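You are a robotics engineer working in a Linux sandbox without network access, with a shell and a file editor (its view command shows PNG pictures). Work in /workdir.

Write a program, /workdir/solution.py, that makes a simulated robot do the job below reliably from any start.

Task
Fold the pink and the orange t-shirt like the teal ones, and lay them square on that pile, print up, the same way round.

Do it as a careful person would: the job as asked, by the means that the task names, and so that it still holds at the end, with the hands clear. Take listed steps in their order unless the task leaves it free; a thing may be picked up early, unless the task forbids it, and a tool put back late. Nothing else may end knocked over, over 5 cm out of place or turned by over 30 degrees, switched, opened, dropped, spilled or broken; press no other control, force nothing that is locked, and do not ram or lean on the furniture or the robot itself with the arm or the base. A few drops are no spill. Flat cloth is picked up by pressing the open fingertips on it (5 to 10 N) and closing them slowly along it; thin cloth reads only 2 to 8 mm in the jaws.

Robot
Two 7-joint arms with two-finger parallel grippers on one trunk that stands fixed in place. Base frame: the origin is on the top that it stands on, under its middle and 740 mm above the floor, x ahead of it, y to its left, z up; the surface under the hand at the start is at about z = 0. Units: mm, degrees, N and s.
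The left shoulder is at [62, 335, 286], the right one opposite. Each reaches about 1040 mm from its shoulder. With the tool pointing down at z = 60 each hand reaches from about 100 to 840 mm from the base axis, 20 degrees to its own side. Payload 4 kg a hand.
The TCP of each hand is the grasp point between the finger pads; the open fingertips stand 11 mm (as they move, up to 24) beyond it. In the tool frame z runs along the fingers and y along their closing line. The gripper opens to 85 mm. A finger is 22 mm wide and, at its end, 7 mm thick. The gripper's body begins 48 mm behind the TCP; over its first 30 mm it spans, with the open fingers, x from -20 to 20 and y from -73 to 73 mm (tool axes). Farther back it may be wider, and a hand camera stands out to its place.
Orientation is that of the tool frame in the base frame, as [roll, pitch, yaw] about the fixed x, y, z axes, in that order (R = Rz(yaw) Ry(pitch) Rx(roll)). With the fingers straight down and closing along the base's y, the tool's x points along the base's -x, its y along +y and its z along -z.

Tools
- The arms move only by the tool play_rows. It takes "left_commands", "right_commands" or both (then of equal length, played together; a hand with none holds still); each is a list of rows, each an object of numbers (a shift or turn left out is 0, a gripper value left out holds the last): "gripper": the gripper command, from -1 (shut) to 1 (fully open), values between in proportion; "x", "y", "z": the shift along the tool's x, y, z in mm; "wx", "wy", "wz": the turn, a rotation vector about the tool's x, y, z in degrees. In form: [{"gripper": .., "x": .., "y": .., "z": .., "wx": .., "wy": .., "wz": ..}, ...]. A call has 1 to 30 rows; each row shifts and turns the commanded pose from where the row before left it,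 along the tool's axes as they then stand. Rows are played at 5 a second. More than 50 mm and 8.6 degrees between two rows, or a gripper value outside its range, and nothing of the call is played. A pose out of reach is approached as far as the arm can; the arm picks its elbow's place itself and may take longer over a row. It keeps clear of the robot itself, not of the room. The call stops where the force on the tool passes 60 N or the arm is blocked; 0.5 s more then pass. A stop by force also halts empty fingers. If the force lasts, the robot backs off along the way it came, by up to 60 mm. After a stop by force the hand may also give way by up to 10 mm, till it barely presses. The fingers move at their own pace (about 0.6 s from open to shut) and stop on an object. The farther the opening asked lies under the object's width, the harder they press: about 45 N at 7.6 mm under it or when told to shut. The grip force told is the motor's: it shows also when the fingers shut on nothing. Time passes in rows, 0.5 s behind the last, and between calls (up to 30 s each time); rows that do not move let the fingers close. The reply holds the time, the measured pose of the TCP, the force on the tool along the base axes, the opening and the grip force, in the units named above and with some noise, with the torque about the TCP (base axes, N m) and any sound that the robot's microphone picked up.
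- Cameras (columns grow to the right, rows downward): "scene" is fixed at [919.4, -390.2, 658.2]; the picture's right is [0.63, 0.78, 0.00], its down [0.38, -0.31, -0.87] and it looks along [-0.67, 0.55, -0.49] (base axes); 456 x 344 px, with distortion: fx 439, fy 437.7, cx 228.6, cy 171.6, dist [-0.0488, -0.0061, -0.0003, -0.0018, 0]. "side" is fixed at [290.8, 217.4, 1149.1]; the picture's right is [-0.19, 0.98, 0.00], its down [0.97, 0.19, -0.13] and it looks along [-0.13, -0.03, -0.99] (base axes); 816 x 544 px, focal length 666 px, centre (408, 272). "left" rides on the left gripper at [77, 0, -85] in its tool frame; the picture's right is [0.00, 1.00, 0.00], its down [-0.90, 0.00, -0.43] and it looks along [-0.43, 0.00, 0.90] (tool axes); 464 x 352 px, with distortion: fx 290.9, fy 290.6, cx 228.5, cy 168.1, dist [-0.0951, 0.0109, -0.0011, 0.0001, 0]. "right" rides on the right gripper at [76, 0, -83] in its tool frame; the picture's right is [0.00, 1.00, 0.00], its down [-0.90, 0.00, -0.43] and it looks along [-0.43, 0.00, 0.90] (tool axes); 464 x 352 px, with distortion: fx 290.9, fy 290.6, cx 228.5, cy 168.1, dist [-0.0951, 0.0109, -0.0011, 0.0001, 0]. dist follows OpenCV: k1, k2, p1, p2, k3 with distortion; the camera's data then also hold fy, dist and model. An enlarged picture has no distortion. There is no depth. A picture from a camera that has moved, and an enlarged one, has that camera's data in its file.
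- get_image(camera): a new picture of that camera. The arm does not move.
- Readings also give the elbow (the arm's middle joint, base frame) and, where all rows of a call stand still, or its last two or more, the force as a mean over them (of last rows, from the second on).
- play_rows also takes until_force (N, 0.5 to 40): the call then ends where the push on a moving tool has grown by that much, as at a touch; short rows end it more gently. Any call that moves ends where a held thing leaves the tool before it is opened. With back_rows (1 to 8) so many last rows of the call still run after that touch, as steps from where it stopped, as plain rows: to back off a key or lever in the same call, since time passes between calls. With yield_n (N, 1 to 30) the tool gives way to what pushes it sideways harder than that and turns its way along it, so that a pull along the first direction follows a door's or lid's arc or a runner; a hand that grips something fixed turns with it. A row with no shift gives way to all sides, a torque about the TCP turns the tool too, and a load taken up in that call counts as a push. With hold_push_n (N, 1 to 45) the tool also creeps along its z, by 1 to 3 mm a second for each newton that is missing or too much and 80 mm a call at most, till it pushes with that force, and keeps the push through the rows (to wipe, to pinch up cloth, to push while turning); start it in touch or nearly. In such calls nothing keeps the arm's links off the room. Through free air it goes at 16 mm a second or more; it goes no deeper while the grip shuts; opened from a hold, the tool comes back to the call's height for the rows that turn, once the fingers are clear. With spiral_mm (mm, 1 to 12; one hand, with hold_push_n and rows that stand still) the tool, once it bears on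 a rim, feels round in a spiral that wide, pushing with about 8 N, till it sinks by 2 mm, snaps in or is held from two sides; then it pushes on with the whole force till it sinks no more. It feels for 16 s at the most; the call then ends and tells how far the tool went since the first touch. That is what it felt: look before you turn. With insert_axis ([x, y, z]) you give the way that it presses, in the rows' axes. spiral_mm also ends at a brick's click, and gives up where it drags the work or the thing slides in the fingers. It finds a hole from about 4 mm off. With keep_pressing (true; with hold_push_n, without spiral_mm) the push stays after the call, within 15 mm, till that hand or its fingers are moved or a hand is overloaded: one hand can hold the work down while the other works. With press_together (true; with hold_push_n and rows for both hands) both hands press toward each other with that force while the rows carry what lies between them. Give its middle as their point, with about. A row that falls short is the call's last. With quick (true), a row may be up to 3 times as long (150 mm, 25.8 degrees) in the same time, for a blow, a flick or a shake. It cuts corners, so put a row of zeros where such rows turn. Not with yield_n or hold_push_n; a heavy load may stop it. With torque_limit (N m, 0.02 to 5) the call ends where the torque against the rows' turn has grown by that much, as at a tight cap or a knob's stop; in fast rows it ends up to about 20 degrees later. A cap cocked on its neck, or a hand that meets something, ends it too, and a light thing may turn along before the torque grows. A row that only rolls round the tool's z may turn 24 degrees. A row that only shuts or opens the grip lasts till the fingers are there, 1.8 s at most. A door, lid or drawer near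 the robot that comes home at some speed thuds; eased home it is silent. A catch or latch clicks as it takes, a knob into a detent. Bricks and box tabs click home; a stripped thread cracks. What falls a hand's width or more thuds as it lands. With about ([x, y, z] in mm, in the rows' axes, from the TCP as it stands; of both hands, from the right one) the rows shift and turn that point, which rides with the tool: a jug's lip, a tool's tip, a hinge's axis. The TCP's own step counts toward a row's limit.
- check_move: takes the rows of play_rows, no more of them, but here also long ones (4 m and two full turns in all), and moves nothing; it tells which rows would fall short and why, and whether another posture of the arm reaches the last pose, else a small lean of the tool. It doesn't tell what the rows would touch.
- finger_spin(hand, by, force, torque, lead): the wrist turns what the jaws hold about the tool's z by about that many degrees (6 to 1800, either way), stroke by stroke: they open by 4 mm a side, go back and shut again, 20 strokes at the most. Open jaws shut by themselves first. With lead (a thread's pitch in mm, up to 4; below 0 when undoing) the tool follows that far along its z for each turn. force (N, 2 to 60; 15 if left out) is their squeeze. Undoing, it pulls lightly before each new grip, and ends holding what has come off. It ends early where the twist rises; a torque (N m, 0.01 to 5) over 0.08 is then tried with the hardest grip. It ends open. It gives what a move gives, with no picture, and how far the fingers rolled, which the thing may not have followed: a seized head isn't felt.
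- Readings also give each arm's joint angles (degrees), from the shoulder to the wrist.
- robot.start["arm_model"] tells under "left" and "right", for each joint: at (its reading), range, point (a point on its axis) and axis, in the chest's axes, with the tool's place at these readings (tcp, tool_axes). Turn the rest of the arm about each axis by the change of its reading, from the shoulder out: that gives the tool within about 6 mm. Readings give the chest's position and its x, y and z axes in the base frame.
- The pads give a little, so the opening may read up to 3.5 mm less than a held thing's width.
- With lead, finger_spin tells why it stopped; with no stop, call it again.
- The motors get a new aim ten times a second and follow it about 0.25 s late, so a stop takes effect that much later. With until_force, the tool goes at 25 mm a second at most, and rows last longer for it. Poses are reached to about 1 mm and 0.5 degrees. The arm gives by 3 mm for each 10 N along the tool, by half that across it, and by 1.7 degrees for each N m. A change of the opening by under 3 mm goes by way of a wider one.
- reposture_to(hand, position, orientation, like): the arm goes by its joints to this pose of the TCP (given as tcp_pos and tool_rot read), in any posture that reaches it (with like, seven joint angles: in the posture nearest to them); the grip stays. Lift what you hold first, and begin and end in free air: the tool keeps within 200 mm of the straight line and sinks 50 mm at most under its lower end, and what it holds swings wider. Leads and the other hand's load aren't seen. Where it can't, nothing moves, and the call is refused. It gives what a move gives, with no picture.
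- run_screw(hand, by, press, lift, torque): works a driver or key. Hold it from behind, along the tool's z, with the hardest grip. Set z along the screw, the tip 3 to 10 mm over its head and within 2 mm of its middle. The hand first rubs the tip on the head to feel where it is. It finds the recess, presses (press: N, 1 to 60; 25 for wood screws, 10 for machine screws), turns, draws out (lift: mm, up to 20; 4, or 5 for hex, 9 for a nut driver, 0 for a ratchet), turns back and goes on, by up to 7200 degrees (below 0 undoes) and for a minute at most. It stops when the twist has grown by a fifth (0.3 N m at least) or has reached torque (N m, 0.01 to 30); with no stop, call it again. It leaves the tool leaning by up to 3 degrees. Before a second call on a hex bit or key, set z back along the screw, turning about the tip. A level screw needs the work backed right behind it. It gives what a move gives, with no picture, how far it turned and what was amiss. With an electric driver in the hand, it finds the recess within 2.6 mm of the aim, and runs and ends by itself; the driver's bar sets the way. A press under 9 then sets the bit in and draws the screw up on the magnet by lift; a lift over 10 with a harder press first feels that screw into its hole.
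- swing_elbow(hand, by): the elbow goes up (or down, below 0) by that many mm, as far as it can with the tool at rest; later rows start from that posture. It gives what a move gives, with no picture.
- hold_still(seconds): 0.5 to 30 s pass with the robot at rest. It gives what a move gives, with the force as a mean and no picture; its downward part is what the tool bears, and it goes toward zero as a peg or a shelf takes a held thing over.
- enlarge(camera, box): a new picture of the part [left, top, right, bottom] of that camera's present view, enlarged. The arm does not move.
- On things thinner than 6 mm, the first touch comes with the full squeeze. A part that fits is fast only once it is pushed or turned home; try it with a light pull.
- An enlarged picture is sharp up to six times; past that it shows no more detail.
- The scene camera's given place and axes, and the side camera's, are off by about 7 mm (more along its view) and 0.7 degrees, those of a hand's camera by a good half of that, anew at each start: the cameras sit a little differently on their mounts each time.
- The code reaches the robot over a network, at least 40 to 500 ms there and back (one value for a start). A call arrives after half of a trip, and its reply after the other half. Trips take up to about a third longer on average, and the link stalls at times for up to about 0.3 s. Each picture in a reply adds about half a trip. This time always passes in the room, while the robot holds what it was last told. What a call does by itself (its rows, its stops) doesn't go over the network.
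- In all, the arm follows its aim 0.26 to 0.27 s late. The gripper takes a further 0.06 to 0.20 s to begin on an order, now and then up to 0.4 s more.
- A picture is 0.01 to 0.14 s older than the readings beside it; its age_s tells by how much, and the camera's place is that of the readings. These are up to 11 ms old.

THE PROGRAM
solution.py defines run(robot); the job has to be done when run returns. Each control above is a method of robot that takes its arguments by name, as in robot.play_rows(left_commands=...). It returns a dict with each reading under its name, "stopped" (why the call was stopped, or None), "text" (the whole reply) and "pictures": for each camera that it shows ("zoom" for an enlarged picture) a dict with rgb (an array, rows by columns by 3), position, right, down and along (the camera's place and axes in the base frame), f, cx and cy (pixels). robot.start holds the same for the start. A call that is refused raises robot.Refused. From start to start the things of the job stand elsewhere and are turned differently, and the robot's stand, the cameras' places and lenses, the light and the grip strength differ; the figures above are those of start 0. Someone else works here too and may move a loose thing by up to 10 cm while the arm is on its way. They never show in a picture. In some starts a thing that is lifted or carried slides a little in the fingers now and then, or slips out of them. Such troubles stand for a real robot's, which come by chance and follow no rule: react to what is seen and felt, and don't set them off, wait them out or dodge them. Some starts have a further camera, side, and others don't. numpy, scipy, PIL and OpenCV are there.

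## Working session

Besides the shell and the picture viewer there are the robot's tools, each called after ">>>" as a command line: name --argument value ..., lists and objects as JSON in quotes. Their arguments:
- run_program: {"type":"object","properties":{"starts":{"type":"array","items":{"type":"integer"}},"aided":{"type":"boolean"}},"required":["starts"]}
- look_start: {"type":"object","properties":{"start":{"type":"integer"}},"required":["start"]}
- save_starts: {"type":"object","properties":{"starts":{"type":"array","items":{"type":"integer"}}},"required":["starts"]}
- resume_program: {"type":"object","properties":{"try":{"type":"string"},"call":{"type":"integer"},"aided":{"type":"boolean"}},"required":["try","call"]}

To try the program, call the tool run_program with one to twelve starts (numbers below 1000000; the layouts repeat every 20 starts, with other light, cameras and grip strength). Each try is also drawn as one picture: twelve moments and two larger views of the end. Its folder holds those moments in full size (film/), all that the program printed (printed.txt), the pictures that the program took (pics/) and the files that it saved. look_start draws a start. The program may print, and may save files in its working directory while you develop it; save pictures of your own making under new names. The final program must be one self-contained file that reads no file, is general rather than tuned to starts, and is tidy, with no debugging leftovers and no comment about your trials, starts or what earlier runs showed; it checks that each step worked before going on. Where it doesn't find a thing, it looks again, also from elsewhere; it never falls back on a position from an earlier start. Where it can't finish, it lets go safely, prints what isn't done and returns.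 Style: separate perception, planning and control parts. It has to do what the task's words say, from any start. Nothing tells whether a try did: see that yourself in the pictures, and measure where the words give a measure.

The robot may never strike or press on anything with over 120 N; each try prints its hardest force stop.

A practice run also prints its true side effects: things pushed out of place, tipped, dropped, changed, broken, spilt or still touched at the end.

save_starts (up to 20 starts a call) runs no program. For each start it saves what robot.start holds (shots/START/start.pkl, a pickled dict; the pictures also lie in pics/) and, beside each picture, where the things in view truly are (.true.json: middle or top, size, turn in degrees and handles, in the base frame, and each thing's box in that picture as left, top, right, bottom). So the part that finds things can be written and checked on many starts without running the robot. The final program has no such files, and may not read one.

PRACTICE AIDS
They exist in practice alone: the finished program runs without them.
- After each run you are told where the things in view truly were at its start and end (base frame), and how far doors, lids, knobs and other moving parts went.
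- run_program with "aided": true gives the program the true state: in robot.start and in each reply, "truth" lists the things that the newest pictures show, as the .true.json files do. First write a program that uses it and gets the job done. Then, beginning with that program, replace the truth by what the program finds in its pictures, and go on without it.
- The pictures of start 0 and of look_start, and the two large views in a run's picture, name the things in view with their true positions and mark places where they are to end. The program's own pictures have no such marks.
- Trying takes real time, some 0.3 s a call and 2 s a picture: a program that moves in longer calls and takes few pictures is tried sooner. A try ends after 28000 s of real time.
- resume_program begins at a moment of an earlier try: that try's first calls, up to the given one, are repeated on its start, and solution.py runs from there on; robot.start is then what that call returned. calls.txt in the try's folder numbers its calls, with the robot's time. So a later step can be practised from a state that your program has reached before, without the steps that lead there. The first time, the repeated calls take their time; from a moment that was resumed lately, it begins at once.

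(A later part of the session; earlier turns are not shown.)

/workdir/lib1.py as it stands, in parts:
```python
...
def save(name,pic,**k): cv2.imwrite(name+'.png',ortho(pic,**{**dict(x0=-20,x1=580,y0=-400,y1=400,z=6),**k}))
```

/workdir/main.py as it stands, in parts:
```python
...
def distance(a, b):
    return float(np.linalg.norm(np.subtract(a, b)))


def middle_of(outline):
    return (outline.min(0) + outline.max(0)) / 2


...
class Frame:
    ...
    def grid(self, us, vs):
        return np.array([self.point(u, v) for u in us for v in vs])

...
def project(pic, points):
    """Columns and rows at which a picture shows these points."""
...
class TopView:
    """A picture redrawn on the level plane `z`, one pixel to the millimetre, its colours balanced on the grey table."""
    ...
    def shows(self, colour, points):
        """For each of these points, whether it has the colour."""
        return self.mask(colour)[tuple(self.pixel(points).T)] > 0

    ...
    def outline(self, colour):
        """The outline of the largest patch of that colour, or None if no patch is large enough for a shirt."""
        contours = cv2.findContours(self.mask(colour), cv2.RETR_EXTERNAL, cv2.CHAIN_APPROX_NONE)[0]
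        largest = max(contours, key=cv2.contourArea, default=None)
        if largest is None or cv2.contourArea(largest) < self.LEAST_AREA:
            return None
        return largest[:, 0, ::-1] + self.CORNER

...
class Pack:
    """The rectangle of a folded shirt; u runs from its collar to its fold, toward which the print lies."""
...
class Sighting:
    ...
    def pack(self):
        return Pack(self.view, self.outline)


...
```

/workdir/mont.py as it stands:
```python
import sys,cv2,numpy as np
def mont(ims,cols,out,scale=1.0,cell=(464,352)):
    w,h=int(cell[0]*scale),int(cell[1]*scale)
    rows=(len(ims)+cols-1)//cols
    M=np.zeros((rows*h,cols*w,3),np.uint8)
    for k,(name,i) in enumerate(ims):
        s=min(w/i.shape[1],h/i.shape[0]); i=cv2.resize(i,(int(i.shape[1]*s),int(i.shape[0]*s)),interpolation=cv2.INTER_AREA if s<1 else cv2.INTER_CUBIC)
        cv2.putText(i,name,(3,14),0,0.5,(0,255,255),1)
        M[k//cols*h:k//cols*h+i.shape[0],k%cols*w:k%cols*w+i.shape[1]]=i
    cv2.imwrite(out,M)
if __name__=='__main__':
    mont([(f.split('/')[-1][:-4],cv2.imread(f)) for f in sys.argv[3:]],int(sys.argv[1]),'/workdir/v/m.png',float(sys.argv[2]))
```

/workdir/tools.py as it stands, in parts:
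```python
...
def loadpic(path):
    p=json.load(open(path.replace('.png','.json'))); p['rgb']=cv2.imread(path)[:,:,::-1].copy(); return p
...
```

View /workdir/v/m103.png

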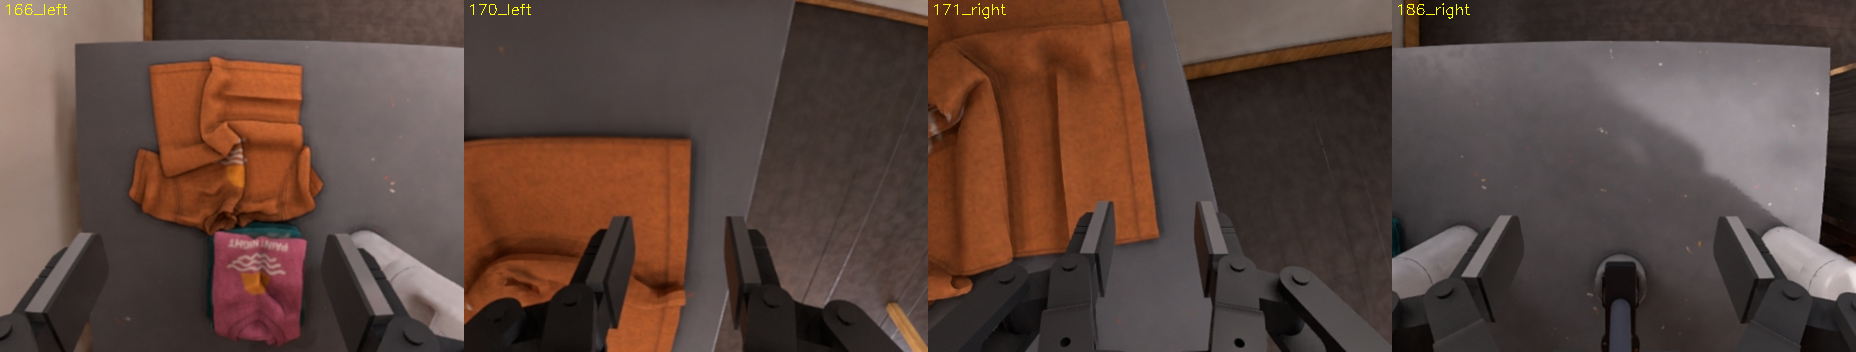

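View /workdir/v/m.png

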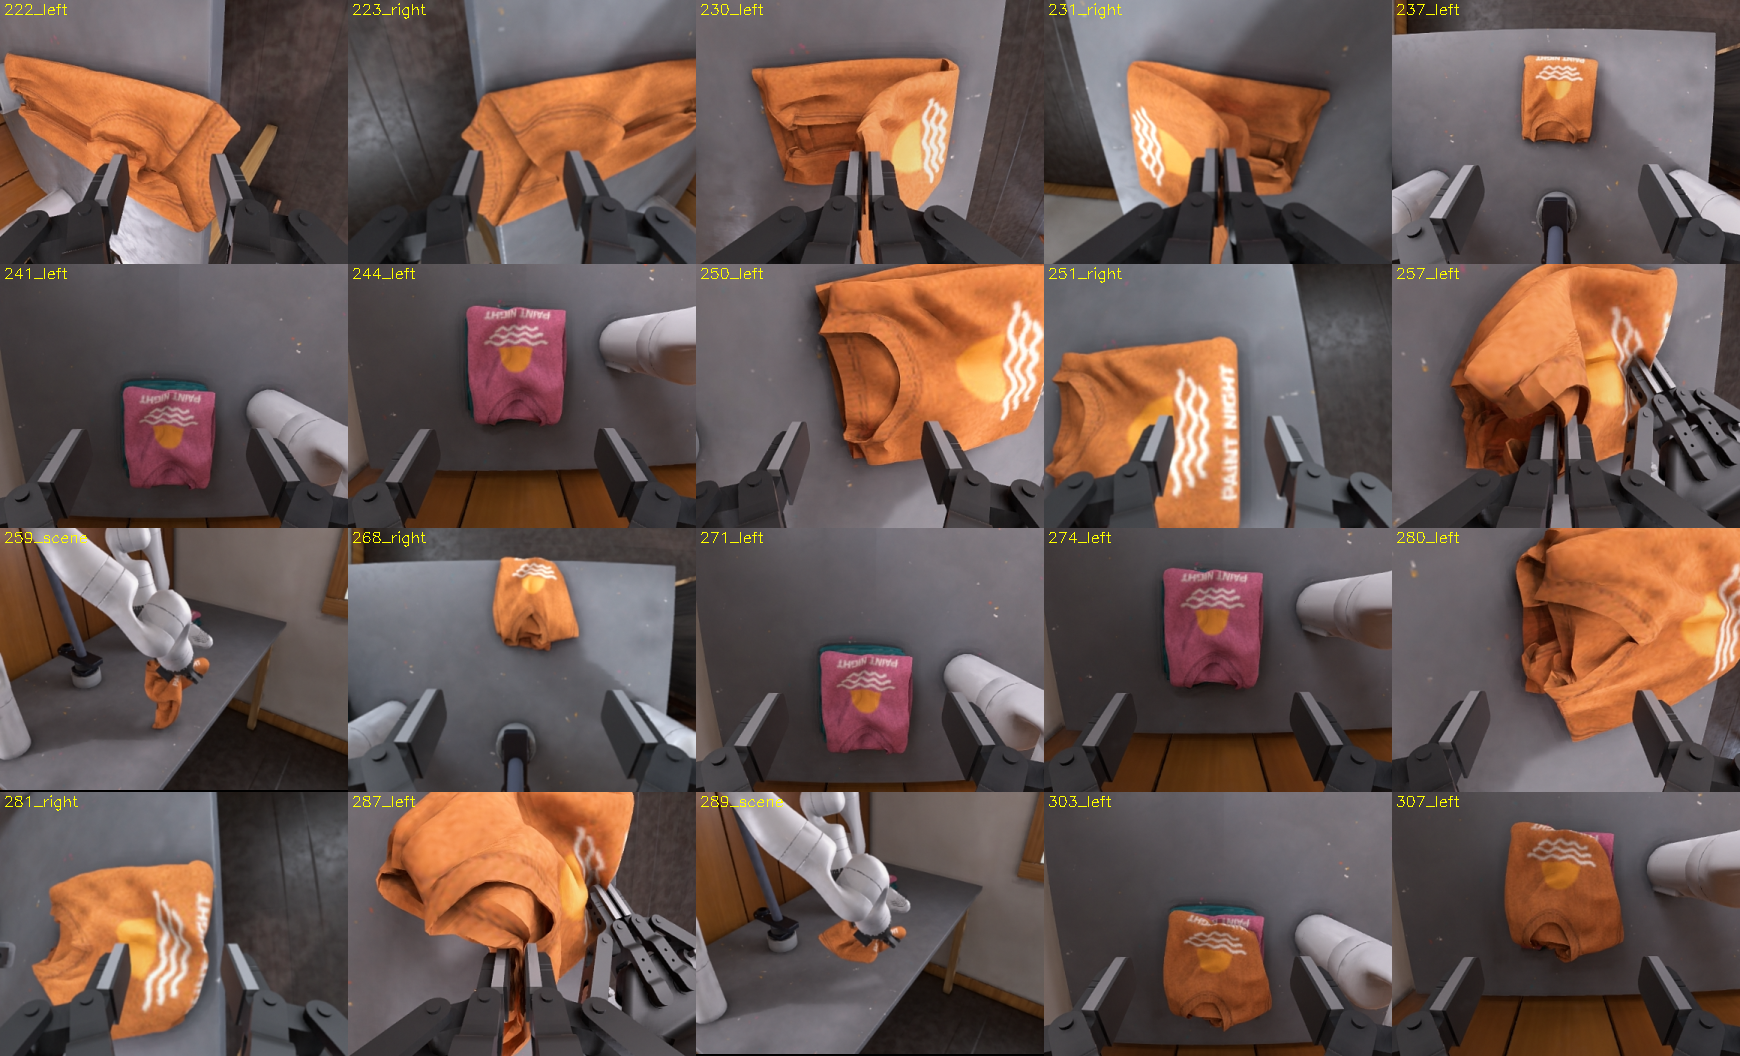

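```bash
cd /workdir && cat t_peek.py; cat > t_peek2.py <<'E'
import glob, numpy as np, cv2, sys, pickle
from tools import loadpic
import main as M
from mont import mont
def L(f):
    p=loadpic(f)
    for k in ('position','right','down','along'): p[k]=np.array(p[k])
    return p
ims=[];data=[]
for d in sorted(glob.glob('runs/024_start*')):
    fs=sorted(glob.glob(d+'/pics/*.png'))
    for i,f in enumerate(fs):
        if not f.endswith('scene.png') or '000_' in f: continue
        # peeks: left pictures just before
        j=i-1; peeks=[]
        while fs[j].endswith('left.png'): peeks.append(fs[j]); j-=1
        # pack view: last picture from z=560
        k=j
        while abs(L(fs[k])['position'][2]-560)>15: k-=1
        v=M.TopView(L(fs[k]),18)
        best=None
        for c in ('pink','orange'):
            o=v.outline(c)
            if o is not None and M.distance(M.middle_of(o),[300,0])<150: best=(c,o)
        c,o=best; pack=M.Pack(v,o)
        for pf in peeks[::-1]:
            pv=M.TopView(L(pf),3)
            us = pack.collar_end + np.arange(26, 50, 4)
            corners = (pack.frame.grid(us, np.arange(-75, -44, 5)), pack.frame.grid(us, pack.left_side - np.arange(6, 25, 3)))
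            fr=[pv.shows(c,q).mean() for q in corners]
            im=cv2.imread(pf)
            for q in corners:
                u,w=M.project(pv.pic,np.c_[q,np.full(len(q),3)])
                for a,b in zip(u,w): cv2.circle(im,(int(a),int(b)),1,(0,255,0),-1)
            oo=o[::8]; u,w=M.project(pv.pic,np.c_[oo,np.full(len(oo),10)])
            for a,b in zip(u,w): cv2.circle(im,(int(a),int(b)),1,(255,255,0),-1)
            ims.append((f"{d[-3:]} {pf[-12:-9]} {fr[0]:.2f} {fr[1]:.2f}",im)); data.append((pf,fs[k],c))
pickle.dump(data,open('v/peeks24.pkl','wb'))
mont(ims,6,'v/m.png',0.68)
print(len(ims))
E
python t_peek2.py
```

```text
import glob, numpy as np, cv2, json, pickle, sys
from tools import loadpic
from mont import mont
import main as M
def lp(f):
    p=loadpic(f)
    for k in ('position','right','down','along'): p[k]=np.array(p[k])
    return p
ims=[]
for d in sorted(glob.glob(f'runs/{sys.argv[1]}_start*')):
    fs=sorted(glob.glob(d+'/pics/*_left.png')); pack=None
    for i,f in enumerate(fs):
        j=json.load(open(f.replace('.png','.json'))); z=j['position'][2]
        if abs(z-560)<15 and abs(j['position'][1])<90:
            v=M.TopView(lp(f),18); pack=None
            for c in ('pink','orange'):
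                o=v.outline(c)
                if o is not None and np.ptp(o,axis=0).max()<270 and np.ptp(o[:,0])>195 and M.distance(M.middle_of(o),[290,0])<60: pack=(c,o,M.Pack(v,o))
        n=int(f.split('/')[-1][:3]); 
        if pack and 170<z<235 and 150<j['position'][0]<290 and 20<j['position'][1]<130 and not glob.glob(d+f'/pics/{n+1:03d}_right.png') and not glob.glob(d+f'/pics/{n-1:03d}_right.png'):
            v=M.TopView(lp(f),3); c,o,P=pack; fr=M.Frame(P.frame.origin,(P.frame.angle+45)%90-45)
            im=np.clip(v.rgb[:,:,::-1],0,255).astype(np.uint8).copy()
            for p in (o-v.CORNER).astype(int)[::3]: im[p[0],p[1]]=(0,255,0)
            res=[]
            for s in (1,-1):
                pts=np.array([fr.point(P.collar_end+u,s*w) for u in range(20,45,4) for w in range(45,76,5)])
                res.append(v.shows(c,pts).mean())
                for p in v.pixel(pts): im[p[0],p[1]]=(255,255,0)
            m=v.pixel(fr.point(-60,0))
            print(d[-2:],c,P.hem_stayed(v,c),P.print_up,round(P.frame.angle,1)); ims.append((d[-2:]+c[0]+f" {res[0]:.2f} {res[1]:.2f}",cv2.resize(im[m[0]-80:m[0]+80,m[1]-130:m[1]+130],None,fx=1.7,fy=1.7)))
mont(ims,4,'/workdir/v/m.png',1,(442,272))
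27
```

View /workdir/v/m.png

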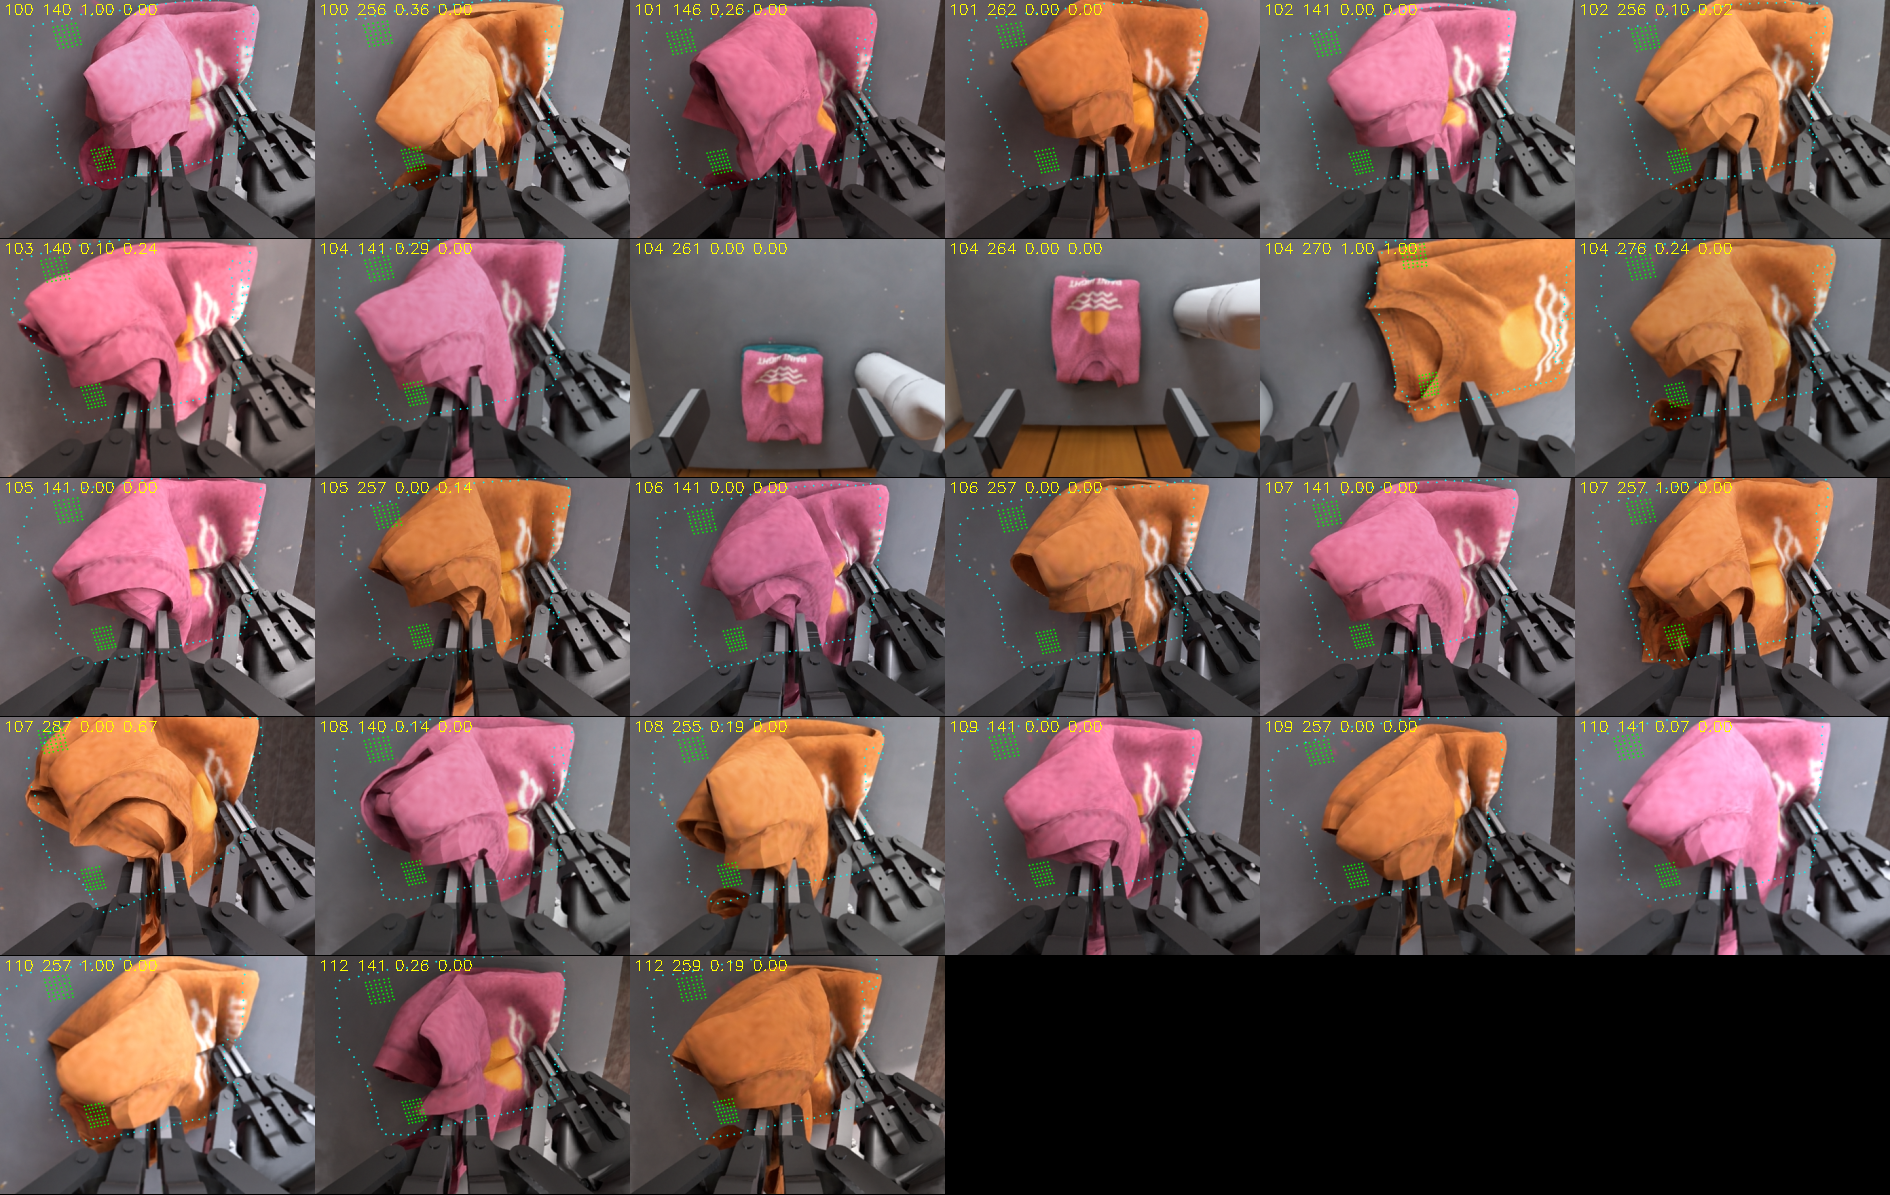

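```bash
cd /workdir && cat devtail.py; cat summ.sh; ls runs/021_start81; sed -n 1,60p runs/021_start81/printed.txt | cut -c1-220
```

```text
# ======== development wrapper
import time as _time
def _grid(im,x0,x1,y0,y1,res,step=100):
    for x in range(int(np.ceil(x0/step))*step,int(x1),step):
        for y in range(int(np.ceil(y0/step))*step,int(y1),step):
            cv2.drawMarker(im,(int((y-y0)/res),int((x-x0)/res)),(255,255,255),cv2.MARKER_CROSS,7,1)
def _truth():
    for t in _D['arms'].state.get('truth') or []:
        if isinstance(t,dict): print('    true',{k:(np.round(v).astype(int).tolist() if k!='name' else v) for k,v in t.items() if k in('name','centre','corners','top_z','size','top')})
_D=dict(n=0,calls=0,t0=_time.time(),arms=None)
np.set_printoptions(precision=1,suppress=True)
TRACE=False; LIMIT=5400; SCENE=True
def _stamp(): return f"{_D['arms'].state['time_s']:.0f}s/{_time.time()-_D['t0']:.0f}"
def _save(v,colour,tag,centre=None,r=None):
    im=np.clip(v.rgb[:,:,::-1],0,255).astype(np.uint8).copy(); c=v.outline(colour); _D['n']+=1
    _grid(im,-200,540,-560,920,1.0)
    if c is not None:
        for p in (c-v.CORNER).astype(int)[::4]: im[p[0],p[1]]=(0,255,0)
        if centre is None: centre=middle_of(c); r=int(max(np.ptp(c,axis=0))/2+50)
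    if centre is not None:
        m=(centre-v.CORNER).astype(int)
        im=cv2.copyMakeBorder(im,500,500,500,500,0)[m[0]+500-r:m[0]+500+r,m[1]+500-r:m[1]+500+r]
    cv2.imwrite(f"v{_D['n']:02d}_{tag}.png",im)
def _scene(tag):
    if SCENE: _D['n']+=1; cv2.imwrite(f"s{_D['n']:02d}_{tag}.png",_D['arms'].robot.get_image(camera='scene')['pictures']['scene']['rgb'][:,:,::-1])
def _wrap(cls,name):
    def deco(f):
        o=getattr(cls,name); setattr(cls,name,lambda self,*a,**k:f(o,self,*a,**k))
    return deco
@_wrap(Arms,'call')
def _(o,self,name,**k):
    _D['arms']=self; _D['calls']+=1
    if _D['calls']>900 or _time.time()-_D['t0']>LIMIT: raise RuntimeError('dev guard')
    try: return o(self,name,**k)
    except Trouble as t: print('  WARN',name,str(t)[:160]); raise
    finally:
        s=self.state
        if TRACE and name!='get_image': print(f"      {s['time_s']:.0f} {name[:4]+k.get('hand',' ')[0]}",*[f"|{h[0]} {np.round(s[h+'_tcp_pos']).astype(int).tolist()} e{np.round(s[h+'_elbow']).astype(int).tolist()} q{np.round(s[h+'_joint angles']).astype(int).tolist()}" for h in HANDS])
@_wrap(Arms,'move')
def _(o,self,paths,**k):
    try: o(self,paths,**k)
    finally:
        for h in paths:
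            m=distance(self.pose(h).pos,paths[h][-1].pos)
            if m>8: print('  MISS',h,round(m),paths[h][-1].pos.round(),self.state[h+'_joint angles'])
@_wrap(Arms,'calibrate')
def _(o,self,h,xy):
    v=o(self,h,xy); print('  camera',h,self.camera_error[h]); return v
@_wrap(Arms,'close_on')
def _(o,self,p):
    o(self,p); print(_stamp(),'pinched',*[f"{h[0]}{self.width(h)}({p[h].width:.0f})" for h in p])
@_wrap(Arms,'check_held')
def _(o,self):
    print(_stamp(),'held',*[self.width(h) for h in HANDS]); _scene('held'); o(self)
@_wrap(Pinch,'finds_edge')
def _(o,self,v,c):
    r=o(self,v,c)
    if not r: _save(v,c,'doubt',self.edge,80); print('  WARN doubt',self.edge,self.outward)
    return r
@_wrap(Job,'find')
def _(o,self,c,*a,**k):
    s=o(self,c,*a,**k); sh=Shape(s.outline); _save(s.view,c,'pack' if sh.length<270 and sh.width<240 else c)
    print(_stamp(),'seen',c,sh.frame.origin,f"{sh.frame.angle:.1f} L{sh.length:.0f} W{sh.width:.0f}/{sh.widest:.0f}"); return s
@_wrap(Pack,'__init__')
def _(o,self,v,out):
    o(self,v,out); self.view=v
@_wrap(Job,'look_at_pile')
def _(o,self,c):
    p=o(self,c); tag='pile' if c==self.top_colour else 'result'
    if self.top is None or tag=='result': _save(p.view,c,tag,(self.target or p.frame).origin,170)
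    print(_stamp(),tag,p.frame.origin,f"{p.frame.angle:.1f} {p.length:.0f}x{p.width:.0f}/{p.widest:.0f} h{self.height:.0f} up={p.print_up} ledge {self.ledge:.0f}")
    if tag=='result' or self.top is None: _truth()
    return p
@_wrap(Job,'carry')
def _(o,self,seen,L):
    p=seen.pack(); print('  pack',p.frame.origin,f"{p.frame.angle:.1f} {p.length:.0f}x{p.width:.0f}/{p.widest:.0f} E{p.fold_end-p.collar_end:.0f} L{L:.0f}"); o(self,seen,L)
@_wrap(Pack,'hem_stayed')
def _(o,self,v,c):
    r=o(self,v,c); _save(v,c,'peek',self.frame.point(-50,0),140); print('  stayed' if r else '  came'); return r
_hc=hem_corner
def hem_corner(v,c,hem,w):
    p=_hc(v,c,hem,w); print('  corner',hem.local(p)-[0,w]); cv2.circle(v.rgb,tuple(map(int,v.pixel(p)[::-1])),3,(0,0,255),-1); _save(v,c,'corner',hem.point(20,0),140); return p
_run=run
def run(robot):
    import os, re, contextlib
    k=int(re.search(r'start(\d+)',os.getcwd()).group(1))
    globals().update(VAR.get(k,{}))
    with open('log.txt','w',buffering=1) as f, contextlib.redirect_stdout(f):
        print('VAR',k,VAR.get(k),_time.strftime('%X'))
        try: (ENTRY if 'ENTRY' in globals() else _run)(robot)
        except Exception:
            import traceback; print('CRASH',traceback.format_exc()[-1500:])
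r=$1; shift
for s in "$@"; do echo "== $s"; grep -vE "^      |camera|spread flat|folded in|seen .* \[.*L3[0-9][0-9] |true|seen .* W[23][0-9][0-9]/|pinched.*\((38|44)\)|^VAR" runs/${r}_start$s/log.txt | sed -E 's/^[0-9]+s\/[0-9]+ //; s/ up=True//; s/ ledge [0-9]+//; s/seen (pink|orange) \[[^]]*\]//; s/pinched/P/; s/Done: the .*degrees./DONE/; s/corner/c/; s/ +/ /g' | cut -c1-110 | tr '\n' ';' | cut -c1-1500; echo; done
calls.txt
film
film.png
log.txt
pics
printed.txt
s03_held.png
s11_held.png
s14_held.png
s22_held.png
solution.py
v01_pile.png
v02_pink.png
v04_pink.png
v05_pink.png
v06_pink.png
v07_corner.png
v08_corner.png
v09_pack.png
v10_peek.png
v12_result.png
v13_orange.png
v15_orange.png
v16_orange.png
v17_orange.png
v18_corner.png
v19_corner.png
v20_pack.png
v21_peek.png
v23_result.png
```

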